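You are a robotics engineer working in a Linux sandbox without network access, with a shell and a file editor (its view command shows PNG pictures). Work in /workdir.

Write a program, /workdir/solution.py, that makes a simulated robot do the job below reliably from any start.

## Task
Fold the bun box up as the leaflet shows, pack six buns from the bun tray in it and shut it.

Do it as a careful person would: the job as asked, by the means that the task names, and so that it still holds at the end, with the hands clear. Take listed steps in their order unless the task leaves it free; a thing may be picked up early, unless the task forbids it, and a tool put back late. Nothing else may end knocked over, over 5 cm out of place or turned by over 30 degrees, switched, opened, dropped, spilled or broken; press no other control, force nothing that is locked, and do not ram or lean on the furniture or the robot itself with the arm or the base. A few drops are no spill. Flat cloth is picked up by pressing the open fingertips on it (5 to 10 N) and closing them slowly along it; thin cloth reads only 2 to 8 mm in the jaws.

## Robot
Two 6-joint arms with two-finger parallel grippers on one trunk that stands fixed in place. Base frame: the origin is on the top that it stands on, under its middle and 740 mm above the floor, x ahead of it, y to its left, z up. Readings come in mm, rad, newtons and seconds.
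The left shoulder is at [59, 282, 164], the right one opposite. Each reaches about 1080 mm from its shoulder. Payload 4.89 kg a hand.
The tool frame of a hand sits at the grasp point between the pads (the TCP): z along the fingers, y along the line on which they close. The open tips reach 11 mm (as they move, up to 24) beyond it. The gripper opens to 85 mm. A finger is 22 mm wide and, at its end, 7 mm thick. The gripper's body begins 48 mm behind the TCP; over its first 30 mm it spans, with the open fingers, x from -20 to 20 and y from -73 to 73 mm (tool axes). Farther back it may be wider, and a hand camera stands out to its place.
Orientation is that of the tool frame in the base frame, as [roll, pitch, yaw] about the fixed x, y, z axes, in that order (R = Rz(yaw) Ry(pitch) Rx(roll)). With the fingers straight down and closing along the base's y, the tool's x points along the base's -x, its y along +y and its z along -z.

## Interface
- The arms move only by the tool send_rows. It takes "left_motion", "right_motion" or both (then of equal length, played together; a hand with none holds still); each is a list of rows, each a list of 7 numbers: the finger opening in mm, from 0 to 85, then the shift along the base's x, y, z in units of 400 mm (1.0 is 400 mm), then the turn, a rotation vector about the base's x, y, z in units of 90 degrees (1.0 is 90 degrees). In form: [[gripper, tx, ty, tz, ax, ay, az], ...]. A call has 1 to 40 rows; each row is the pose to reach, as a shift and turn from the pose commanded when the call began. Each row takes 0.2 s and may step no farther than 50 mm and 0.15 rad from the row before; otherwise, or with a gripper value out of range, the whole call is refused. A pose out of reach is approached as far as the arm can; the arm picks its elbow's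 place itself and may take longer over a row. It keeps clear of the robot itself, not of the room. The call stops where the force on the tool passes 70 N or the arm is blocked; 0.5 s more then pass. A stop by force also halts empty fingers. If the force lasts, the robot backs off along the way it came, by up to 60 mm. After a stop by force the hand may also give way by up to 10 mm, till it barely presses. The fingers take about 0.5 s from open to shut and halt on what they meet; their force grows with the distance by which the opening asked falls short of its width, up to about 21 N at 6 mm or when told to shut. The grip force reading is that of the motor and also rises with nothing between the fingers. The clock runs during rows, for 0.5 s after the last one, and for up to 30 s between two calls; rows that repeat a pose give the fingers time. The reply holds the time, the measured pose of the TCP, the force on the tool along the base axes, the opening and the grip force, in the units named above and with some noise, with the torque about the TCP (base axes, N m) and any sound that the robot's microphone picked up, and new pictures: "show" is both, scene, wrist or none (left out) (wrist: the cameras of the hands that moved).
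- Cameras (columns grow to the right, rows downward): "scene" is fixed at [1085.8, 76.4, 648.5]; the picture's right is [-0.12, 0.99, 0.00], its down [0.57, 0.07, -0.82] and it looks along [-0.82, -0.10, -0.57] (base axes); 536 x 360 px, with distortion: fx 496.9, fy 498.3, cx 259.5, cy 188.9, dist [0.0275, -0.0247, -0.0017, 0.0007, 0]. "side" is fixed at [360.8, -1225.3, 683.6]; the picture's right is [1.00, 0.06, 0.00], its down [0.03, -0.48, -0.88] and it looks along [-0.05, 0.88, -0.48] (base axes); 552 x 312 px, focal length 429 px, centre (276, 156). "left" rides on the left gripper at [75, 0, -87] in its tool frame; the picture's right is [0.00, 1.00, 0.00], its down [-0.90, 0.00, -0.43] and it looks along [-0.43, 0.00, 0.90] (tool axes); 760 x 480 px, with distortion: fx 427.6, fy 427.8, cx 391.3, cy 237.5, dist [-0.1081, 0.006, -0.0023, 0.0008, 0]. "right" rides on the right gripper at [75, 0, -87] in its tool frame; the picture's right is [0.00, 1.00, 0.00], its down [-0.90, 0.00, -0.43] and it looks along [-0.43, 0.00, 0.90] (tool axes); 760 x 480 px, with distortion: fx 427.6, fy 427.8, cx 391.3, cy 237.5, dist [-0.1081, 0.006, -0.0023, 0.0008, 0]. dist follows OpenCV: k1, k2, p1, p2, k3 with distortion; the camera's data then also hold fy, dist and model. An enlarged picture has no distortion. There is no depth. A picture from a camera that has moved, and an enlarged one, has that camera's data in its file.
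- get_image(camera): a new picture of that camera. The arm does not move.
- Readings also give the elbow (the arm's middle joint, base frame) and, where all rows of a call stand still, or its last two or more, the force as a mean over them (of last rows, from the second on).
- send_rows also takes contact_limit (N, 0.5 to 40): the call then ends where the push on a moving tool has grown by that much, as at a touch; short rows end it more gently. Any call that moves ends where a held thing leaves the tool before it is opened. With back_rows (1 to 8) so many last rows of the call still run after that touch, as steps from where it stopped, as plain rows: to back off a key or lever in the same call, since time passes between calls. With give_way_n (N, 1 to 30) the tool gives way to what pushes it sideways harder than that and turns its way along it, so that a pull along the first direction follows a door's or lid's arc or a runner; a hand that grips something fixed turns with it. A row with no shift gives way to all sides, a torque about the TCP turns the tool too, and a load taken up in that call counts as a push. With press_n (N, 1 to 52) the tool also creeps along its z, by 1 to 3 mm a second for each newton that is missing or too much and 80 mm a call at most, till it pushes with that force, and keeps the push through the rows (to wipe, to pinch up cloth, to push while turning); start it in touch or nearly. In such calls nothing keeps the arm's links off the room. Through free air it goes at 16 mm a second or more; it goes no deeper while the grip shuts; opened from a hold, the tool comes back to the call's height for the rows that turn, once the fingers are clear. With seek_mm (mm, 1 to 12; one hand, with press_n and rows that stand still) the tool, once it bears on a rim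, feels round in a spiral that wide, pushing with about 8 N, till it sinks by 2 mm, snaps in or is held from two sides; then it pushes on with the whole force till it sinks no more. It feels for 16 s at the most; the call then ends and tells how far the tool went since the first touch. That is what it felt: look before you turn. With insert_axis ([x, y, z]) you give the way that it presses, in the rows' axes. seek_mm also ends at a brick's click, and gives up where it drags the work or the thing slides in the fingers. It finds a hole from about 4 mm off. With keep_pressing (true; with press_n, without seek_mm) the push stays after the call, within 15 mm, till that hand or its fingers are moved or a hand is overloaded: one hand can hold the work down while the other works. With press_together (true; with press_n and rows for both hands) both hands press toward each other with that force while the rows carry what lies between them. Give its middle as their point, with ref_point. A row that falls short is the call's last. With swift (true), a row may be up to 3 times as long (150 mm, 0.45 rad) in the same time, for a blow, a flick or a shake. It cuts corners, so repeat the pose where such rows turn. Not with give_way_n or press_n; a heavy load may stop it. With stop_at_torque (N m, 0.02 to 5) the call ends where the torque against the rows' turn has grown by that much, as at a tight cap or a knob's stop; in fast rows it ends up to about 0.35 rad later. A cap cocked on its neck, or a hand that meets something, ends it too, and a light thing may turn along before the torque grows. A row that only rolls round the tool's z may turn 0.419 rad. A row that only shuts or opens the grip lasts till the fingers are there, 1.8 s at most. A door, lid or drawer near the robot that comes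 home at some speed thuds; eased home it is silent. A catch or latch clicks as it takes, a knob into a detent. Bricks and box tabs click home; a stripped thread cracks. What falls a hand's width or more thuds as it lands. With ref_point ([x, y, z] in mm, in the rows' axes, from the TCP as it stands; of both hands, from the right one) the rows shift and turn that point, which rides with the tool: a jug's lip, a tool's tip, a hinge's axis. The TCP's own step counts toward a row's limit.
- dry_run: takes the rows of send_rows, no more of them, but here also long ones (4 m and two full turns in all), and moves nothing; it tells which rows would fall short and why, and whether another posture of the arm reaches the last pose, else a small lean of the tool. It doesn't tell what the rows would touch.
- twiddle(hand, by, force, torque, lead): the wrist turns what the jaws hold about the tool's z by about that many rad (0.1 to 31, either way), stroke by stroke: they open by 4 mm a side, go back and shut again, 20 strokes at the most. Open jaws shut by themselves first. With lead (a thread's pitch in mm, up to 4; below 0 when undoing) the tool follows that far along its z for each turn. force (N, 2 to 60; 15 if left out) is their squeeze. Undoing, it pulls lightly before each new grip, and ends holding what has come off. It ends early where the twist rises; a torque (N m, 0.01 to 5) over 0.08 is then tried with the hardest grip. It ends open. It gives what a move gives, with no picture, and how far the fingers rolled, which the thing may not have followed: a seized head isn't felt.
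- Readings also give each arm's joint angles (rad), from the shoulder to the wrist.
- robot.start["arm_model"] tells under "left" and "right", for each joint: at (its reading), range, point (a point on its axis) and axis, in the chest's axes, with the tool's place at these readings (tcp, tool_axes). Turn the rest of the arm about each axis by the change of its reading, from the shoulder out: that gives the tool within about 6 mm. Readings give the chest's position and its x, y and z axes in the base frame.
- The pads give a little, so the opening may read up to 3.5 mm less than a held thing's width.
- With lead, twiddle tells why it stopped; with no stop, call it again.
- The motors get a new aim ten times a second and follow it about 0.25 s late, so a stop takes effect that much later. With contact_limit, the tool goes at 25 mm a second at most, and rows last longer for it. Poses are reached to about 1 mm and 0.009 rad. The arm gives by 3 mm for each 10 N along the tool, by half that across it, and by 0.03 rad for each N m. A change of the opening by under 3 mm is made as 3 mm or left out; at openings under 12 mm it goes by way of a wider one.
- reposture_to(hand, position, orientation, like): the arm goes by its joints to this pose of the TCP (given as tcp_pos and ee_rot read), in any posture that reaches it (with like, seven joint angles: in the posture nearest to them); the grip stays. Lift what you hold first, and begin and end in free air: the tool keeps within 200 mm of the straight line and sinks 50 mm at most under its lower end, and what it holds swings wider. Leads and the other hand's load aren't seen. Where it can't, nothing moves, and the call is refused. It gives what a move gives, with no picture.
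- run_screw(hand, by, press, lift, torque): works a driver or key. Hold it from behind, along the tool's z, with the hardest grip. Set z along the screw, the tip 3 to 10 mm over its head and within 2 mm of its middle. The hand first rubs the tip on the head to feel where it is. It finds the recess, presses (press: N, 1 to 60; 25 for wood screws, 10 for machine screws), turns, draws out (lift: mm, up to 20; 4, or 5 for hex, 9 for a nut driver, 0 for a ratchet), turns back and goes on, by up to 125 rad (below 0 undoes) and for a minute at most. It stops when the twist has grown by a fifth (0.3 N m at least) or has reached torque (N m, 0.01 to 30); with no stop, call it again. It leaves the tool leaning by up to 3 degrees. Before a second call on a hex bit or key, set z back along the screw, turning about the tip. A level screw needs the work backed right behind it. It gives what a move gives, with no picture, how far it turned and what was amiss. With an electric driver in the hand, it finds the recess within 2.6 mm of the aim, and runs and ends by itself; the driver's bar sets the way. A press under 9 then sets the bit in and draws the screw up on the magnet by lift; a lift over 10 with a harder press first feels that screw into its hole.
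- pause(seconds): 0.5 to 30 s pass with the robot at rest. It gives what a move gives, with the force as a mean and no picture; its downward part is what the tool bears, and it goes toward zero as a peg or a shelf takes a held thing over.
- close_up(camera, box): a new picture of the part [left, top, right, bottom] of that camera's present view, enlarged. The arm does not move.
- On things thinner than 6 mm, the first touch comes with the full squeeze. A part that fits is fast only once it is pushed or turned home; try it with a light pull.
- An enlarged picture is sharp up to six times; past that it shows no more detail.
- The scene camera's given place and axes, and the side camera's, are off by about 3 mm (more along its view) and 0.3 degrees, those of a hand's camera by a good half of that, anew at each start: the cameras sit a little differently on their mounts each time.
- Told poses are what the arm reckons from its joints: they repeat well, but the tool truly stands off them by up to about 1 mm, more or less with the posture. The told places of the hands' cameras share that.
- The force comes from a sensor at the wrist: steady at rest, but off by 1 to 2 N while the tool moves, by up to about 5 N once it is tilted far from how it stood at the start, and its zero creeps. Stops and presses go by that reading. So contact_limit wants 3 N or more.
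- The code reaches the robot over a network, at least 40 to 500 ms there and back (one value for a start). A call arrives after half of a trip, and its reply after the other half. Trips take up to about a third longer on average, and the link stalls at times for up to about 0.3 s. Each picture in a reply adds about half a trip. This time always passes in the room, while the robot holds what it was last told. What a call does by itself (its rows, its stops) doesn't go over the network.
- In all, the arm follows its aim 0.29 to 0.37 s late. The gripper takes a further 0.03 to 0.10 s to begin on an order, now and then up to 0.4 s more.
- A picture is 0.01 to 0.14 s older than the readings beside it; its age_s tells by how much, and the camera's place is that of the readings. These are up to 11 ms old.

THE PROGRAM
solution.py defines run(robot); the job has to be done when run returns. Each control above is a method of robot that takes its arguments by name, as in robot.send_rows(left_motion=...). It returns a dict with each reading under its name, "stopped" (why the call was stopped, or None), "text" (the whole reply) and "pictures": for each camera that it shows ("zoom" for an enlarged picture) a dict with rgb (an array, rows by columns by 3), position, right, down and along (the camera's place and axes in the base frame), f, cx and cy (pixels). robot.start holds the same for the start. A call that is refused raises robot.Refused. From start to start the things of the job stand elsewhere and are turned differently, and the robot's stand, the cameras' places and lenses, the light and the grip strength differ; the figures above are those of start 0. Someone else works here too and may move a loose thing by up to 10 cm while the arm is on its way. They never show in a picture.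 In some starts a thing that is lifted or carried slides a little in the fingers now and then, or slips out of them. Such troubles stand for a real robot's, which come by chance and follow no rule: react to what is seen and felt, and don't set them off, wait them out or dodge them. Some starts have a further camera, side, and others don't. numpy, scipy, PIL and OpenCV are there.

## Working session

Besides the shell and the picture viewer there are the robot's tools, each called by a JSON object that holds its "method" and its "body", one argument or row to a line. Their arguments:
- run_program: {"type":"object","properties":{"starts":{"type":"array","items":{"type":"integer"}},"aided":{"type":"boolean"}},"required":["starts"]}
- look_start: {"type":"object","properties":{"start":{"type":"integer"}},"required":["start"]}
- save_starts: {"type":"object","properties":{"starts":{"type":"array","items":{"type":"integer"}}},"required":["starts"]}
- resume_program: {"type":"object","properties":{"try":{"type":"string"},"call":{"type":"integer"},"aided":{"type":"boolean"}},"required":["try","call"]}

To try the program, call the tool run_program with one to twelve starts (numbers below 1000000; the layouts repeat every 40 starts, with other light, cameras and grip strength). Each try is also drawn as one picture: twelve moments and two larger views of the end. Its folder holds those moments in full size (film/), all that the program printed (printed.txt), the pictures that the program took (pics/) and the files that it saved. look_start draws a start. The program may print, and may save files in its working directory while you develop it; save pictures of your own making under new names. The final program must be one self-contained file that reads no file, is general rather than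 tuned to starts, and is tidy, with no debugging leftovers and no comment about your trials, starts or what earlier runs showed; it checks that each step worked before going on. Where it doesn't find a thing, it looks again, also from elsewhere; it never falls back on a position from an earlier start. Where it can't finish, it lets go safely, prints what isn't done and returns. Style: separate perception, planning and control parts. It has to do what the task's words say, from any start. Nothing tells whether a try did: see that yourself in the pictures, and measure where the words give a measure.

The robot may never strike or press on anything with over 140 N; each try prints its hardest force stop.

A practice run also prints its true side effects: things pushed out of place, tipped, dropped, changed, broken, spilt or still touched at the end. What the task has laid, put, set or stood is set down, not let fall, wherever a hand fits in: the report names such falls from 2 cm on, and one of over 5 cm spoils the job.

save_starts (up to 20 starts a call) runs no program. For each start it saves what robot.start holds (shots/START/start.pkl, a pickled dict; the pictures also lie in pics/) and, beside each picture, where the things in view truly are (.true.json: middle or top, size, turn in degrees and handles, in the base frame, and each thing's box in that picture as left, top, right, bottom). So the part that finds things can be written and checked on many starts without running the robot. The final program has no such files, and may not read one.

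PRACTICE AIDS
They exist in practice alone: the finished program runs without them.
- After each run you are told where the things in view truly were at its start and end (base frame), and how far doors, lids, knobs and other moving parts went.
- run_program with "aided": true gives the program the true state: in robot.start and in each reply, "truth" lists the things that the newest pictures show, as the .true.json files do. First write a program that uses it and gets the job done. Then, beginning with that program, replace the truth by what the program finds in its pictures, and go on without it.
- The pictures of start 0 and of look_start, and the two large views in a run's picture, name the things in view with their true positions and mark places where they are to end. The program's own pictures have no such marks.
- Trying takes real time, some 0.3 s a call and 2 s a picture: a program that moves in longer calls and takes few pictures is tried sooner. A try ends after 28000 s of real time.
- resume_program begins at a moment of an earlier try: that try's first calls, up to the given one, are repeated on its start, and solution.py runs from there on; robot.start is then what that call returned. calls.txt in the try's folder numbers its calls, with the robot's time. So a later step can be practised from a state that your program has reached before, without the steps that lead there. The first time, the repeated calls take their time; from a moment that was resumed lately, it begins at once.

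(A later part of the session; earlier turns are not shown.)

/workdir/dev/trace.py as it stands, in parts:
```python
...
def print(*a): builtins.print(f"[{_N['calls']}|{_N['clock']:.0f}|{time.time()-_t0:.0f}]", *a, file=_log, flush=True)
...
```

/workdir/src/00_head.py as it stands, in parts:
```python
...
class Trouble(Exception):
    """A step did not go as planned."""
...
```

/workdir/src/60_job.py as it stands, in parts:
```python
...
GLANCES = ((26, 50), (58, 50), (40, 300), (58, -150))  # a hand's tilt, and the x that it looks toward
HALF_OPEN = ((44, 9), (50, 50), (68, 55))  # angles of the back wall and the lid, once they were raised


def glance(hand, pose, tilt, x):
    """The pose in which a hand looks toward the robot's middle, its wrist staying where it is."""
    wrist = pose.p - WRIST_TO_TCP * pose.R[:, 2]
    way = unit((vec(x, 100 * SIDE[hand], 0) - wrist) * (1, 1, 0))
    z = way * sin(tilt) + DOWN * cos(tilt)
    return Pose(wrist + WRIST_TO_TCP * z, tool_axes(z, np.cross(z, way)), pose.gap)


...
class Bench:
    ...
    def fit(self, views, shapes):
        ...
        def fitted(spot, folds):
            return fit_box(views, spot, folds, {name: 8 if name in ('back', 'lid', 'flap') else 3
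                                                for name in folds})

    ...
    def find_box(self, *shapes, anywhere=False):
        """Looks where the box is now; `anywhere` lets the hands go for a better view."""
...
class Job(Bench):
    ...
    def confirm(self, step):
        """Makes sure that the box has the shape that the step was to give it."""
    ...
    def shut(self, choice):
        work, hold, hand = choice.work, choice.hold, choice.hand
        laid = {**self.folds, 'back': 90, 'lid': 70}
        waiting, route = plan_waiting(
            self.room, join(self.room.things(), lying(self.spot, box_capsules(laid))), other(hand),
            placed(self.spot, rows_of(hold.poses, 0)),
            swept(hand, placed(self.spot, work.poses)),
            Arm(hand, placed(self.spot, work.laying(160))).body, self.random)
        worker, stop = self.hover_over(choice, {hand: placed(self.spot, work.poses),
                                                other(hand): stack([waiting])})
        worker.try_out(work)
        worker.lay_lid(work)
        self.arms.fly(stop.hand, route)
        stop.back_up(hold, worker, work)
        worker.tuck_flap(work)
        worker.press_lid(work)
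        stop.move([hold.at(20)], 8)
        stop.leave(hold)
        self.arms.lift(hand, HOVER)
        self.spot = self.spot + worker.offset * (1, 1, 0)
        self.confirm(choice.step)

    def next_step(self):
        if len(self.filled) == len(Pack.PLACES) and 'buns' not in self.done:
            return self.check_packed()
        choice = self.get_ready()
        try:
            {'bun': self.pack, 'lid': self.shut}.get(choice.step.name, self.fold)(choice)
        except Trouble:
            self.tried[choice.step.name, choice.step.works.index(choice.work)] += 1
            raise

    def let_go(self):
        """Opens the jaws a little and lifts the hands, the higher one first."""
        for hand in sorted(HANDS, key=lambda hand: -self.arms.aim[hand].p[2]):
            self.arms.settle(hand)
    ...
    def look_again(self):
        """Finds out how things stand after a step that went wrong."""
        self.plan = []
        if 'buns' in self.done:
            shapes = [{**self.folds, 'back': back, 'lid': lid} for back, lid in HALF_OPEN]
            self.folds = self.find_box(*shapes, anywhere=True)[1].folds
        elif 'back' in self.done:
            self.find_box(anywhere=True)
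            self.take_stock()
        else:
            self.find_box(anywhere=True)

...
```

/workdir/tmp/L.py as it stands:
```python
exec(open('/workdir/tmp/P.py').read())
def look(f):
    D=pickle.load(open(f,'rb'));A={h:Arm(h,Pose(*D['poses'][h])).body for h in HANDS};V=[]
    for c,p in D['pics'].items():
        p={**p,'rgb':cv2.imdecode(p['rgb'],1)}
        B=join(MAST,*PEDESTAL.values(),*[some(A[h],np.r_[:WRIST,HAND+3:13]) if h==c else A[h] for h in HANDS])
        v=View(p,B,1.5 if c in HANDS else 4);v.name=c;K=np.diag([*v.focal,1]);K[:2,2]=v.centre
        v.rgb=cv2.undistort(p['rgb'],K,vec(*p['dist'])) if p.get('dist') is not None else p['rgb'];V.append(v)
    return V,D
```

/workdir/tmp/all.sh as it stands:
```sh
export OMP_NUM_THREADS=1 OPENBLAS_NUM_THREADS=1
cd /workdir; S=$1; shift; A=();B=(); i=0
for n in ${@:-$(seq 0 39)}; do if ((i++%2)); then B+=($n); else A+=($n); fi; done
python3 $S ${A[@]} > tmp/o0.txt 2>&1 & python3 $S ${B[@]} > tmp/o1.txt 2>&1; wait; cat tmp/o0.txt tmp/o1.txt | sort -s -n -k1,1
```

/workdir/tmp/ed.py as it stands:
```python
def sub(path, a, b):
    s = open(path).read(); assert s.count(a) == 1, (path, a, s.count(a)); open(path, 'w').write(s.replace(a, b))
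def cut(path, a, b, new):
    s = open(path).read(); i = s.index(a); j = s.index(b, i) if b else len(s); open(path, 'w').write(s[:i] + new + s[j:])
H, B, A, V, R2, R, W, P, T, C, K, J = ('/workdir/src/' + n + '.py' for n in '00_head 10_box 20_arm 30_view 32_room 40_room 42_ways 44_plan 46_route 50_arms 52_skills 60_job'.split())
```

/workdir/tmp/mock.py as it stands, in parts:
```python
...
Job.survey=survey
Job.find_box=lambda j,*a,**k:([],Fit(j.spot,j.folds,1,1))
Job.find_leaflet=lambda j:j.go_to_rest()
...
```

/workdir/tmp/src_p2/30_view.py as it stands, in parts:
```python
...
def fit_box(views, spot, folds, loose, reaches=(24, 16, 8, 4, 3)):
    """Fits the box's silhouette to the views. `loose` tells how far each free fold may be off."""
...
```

```bash
cd /workdir; cat > tmp/k2.py <<'E'
exec(open('/workdir/tmp/L.py').read())
LID=((89,92,88),(87,78,88),(68,55,62),(50,50,54),(44,9,54))
ims=[]
for f in ('055_start202/look047','055_start200/look062','055_start212/look064','055_start210/look055','057_start202/look004'):
    V,D=look(f'/workdir/runs/{f}.pkl');print(f)
    for b,l,fl in LID:
        folds={**D['folds'],'back':b,'lid':l,'flap':fl}
        F=fit_box(V,D['spot'],folds,{n:8 if n in('back','lid','flap') else 3 for n in folds})
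        print('  ',(b,l),f'share {F.share:.2f} err {F.error:.1f}',[round(F.folds[k]) for k in('back','lid','flap')],F.spot-D['spot'])
    ims.append(np.hstack([cv2.resize(v.rgb,(475,300)) for v in V]))
cv2.imwrite('/workdir/tmp/o.png',np.vstack(ims[1:4])[:,:,::-1])
E
python3 tmp/k2.py
```

```text
055_start202/look047
   (89, 92) share 0.47 err 3.8 [85, 93, 88] [1.7 0.3 0. ]
   (87, 78) share 0.47 err 4.3 [84, 76, 87] [ 2.9  0.4 -0. ]
   (68, 55) share 0.86 err 2.2 [68, 55, 61] [15.8 -2.4 -0.2]
   (50, 50) share 0.82 err 2.2 [66, 57, 54] [16.5 -2.2 -0.2]
   (44, 9) share 0.47 err 3.9 [44, 9, 54] [16.2 -1.8 -0.1]
055_start200/look062
   (89, 92) share 0.47 err 3.8 [81, 97, 88] [ 7.7 -3.7 -0.8]
   (87, 78) share 0.49 err 2.5 [72, 78, 88] [14.1 -8.5 -0.7]
   (68, 55) share 0.88 err 2.0 [68, 55, 65] [16.3 -7.4 -0.8]
   (50, 50) share 0.49 err 3.7 [42, 50, 54] [14.1 -9.  -0.7]
   (44, 9) share 0.48 err 3.7 [44, 9, 54] [14.9 -9.2 -0.7]
055_start212/look064
   (89, 92) share 0.77 err 2.5 [84, 82, 88] [-18.3  -5.5   0.3]
   (87, 78) share 0.93 err 2.0 [84, 81, 89] [-18.2  -5.2   0.3]
   (68, 55) share 0.60 err 3.2 [69, 55, 62] [-18.   -5.2   0.1]
   (50, 50) share 0.66 err 4.1 [57, 50, 54] [-17.8  -9.8   0.2]
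   (44, 9) share 0.60 err 4.4 [48, 10, 54] [-17.4  -9.6   0.4]
055_start210/look055
   (89, 92) share 0.97 err 2.3 [88, 91, 88] [-6.3  1.2  0. ]
   (87, 78) share 0.97 err 1.9 [89, 88, 87] [-5.8  1.9  0. ]
   (68, 55) share 0.82 err 3.0 [65, 55, 63] [-6.3  0.4 -0.1]
   (50, 50) share 0.88 err 3.5 [56, 49, 54] [-9.1  0.8 -0. ]
   (44, 9) share 0.92 err 2.9 [54, 0, 54] [-7.2  0.5  0. ]
057_start202/look004
   (89, 92) share 0.97 err 1.9 [87, 91, 88] [ 3.5 -0.  -0.1]
   (87, 78) share 0.93 err 2.0 [88, 89, 87] [ 3.3 -0.1 -0. ]
   (68, 55) share 0.75 err 7.5 [83, 50, 64] [ 4.9  4.9 -0. ]
   (50, 50) share 0.55 err 3.5 [50, 50, 54] [ 4.6 -0.5  0.1]
   (44, 9) share 0.79 err 2.8 [44, 9, 54] [ 5.1 -0.5  0. ]
```

View /workdir/tmp/o.png

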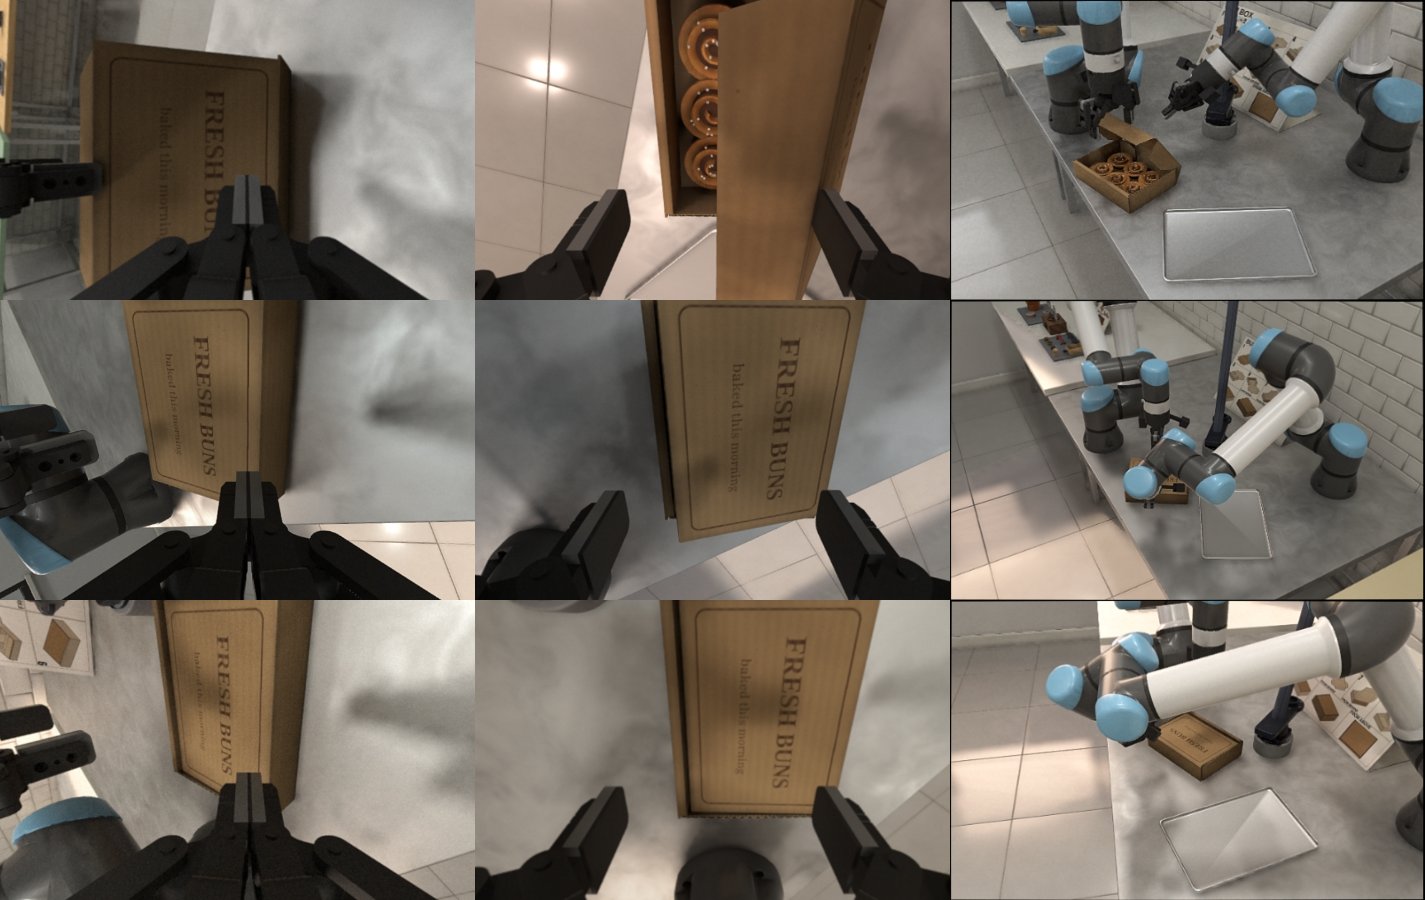

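```bash
cd /workdir/tmp && python3 - <<'E'
from ed import *
cut(J,'''HALF_OPEN = ''','''

def glance''','''LID_SHAPES = [dict(zip(('back', 'lid', 'flap'), angles)) for angles in (  # from shut to open
    (89, 92, 88), (87, 78, 88), (68, 55, 62), (50, 50, 54), (44, 9, 54))]
''')
sub(J,'''{name: 8 if name in ('back', 'lid', 'flap') else 3
                                                for name in folds})''','''{name: 8 if name in LID_SHAPES[0] else 3 for name in folds})''')
sub(J,'''        self.spot = self.spot + worker.offset * (1, 1, 0)
        self.confirm(choice.step)

    def next_step(self):
''','''        self.spot = self.spot + worker.offset * (1, 1, 0)
        self.find_lid()
        if 'lid' not in self.done:
            raise Trouble('the lid has not stayed shut')

    def find_lid(self):
        """Looks how far the lid stands open, and notes it as done if it is shut."""
        fit = self.find_box(*({**self.folds, **shape} for shape in LID_SHAPES), anywhere=True)[1]
        self.folds = {**self.folds, **{name: fit.folds[name] for name in LID_SHAPES[0]}}
        if self.folds['back'] + self.folds['lid'] > 174:
            self.done.append('lid')

    def next_step(self):
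        if 'lid' in self.done:
            return None
''')
cut(J,'''            shapes = [{**self.folds, 'back': back''','''        elif 'back' in self.done''','''            self.find_lid()
''')
E
cd /workdir; ./lg 055_start220 8 30 | cut -c1-200
```

```text
8 glances r 5 [415. -310. 455.1] F [-2.3,-0.4,-1.1] g 85.1 0.0 
11 look4 fit [110.3 -240.4 41.2] share 0.93 sd 1.8 ERR [0.3 -2.4 0.2] tilt 0 1.8s {}
11 TRAY [282. 58. 172.] [89. 87. 86. 90. 87. 87.] [279.0,60.0,6.0] 172.0
11 LEAFLET [-249.9 -38.1 36.1] 0.6 39.0s
11 EDGE [312.9 -306.8 45.6] 198.2 28.0s
11 PLANNED 12 False cost 2577 569s
11 CARRY left Drag 0 [110.3 -240.4 41.2] [35.3 -265.4 41.2]
12 travel r 20 [-253.2 -592.9 330.4] F [0.2,-0.6,0.1] g 85.1 0.1 
13 travel l 17 [0.4 29.5 124.4] F [-0.1,1.2,0.3] g 60.4 0.2 
16 look5 fit [110.1 -240.8 41.2] share 0.89 sd 5.2 ERR [0.1 -2.8 0.2] tilt 0 0.1s {}
16 Trying again: the box does not look as it should.
17 grip l 3 [0.5 29.4 124.4] F [0.0,0.9,0.3] g 72.3 0.1 
18 lift l 3 [0.5 29.3 154.4] F [0.3,0.8,-0.4] g 72.3 0.1 
21 look6 fit [111.2 -242.3 41.3] share 0.91 sd 2.7 ERR [1.2 -4.3 0.3] tilt 0 0.1s {}
21 PLANNED 13 True cost 3419 78s
21 PLAN right wall left cost 78 lean 0 (array([-30. ,39.8,24.9]),24) [111.2 -242.3 41.3]
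22 travel r 13 [-471.7 -310.3 219.6] F [-0.8,-0.7,-0.1] g 85.1 0.1 
23 travel l 18 [168. 35.4 175.] F [-0.4,1.1,0.2] g 0.0 32.9 
24 travel r 31 [84.8 -145.9 350.4] F [0.3,-0.9,0.3] g 0.0 29.9 
25 travel r 25 [-31. 39.7 125.2] F [1.8,0.1,0.8] g 0.0 30.0 
28 look7 fit [109.5 -238.5 41.3] share 0.85 sd 2.0 ERR [-0.5 -0.5 0.3] tilt 0 0.3s {}
29 lower r 6 [-29.3 40.1 34.2] F [1.4,-0.6,0.7] g 0.0 30.0 
30 press r 5 [-29.3 40.5 24.9] F [-0.4,-6.7,27.1] g 0.0 29.5 
```

```bash
cd /workdir; timeout 570 bash tmp/all.sh tmp/mock.py 2 21 12 8; ./mkd
```

```text
2 P lwR rwL lfeL rbeL rfeL >l(448,-159,97) lbeR frL rwiL lwiR flR >l(448,-159,77) baR buL buL buL buL buR buR >l(398,-159,82) liR [Trying again: the lid has not stayed shut.] P liL [Trying again: the lid has not stayed shut.] P >l(405,-163,82) liR FAIL the lid has not stayed shut | 259 calls 849s sim, 51s cpu []
8 P lwR rwL lfeR rbeL rfeL >l(426,-179,115) lbeR frL rwiL lwiR >l(426,-129,100) flL >l(426,-104,85) baR buL buL buL buL buL buR liL [Trying again: the lid has not stayed shut.] P >l(417,-105,90) liL [Trying again: the lid has not stayed shut.] P liL FAIL the lid has not stayed shut | 260 calls 839s sim, 45s cpu []
12 P L80 P rwL >l(59,-151,23) lwR >l(134,-101,38) rfeL >l(184,-176,53) rbeL >l(209,-151,83) lfeL >l(384,-126,108) lbeR frL rwiL flR lwiR >l(384,-126,88) baR >l(334,-126,88) buL buL buL buL buL buR >l(259,-126,83) liL [Trying again: the lid has not stayed shut.] P liL [Trying again: the lid has not stayed shut.] P >l(266,-130,78) liL FAIL the lid has not stayed shut | 306 calls 966s sim, 57s cpu []
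21 P rwL lwR rbeL rfeL >l(292,-105,34) lbeR >l(317,-105,69) lfeR frR rwiL lwiR >l(367,-130,89) flR baR >l(342,-105,84) buL buL buL buL buL buL >l(267,-105,84) liL [Trying again: the lid has not stayed shut.] P liL [Trying again: the lid has not stayed shut.] P liL FAIL the lid has not stayed shut | 261 calls 841s sim, 35s cpu []
```

```bash
cd /workdir; sed -i 's/Job.find_box=lambda j,\*a,\*\*k:(\[\],Fit(j.spot,j.folds,1,1))/Job.find_box=lambda j,*a,**k:([],Fit(j.spot,a[0] if a else j.folds,1,1))/' tmp/mock.py; grep -n "find_box" tmp/mock.py; ./mkd
```

```text
23:Job.find_box=lambda j,*a,**k:([],Fit(j.spot,a[0] if a else j.folds,1,1))
```

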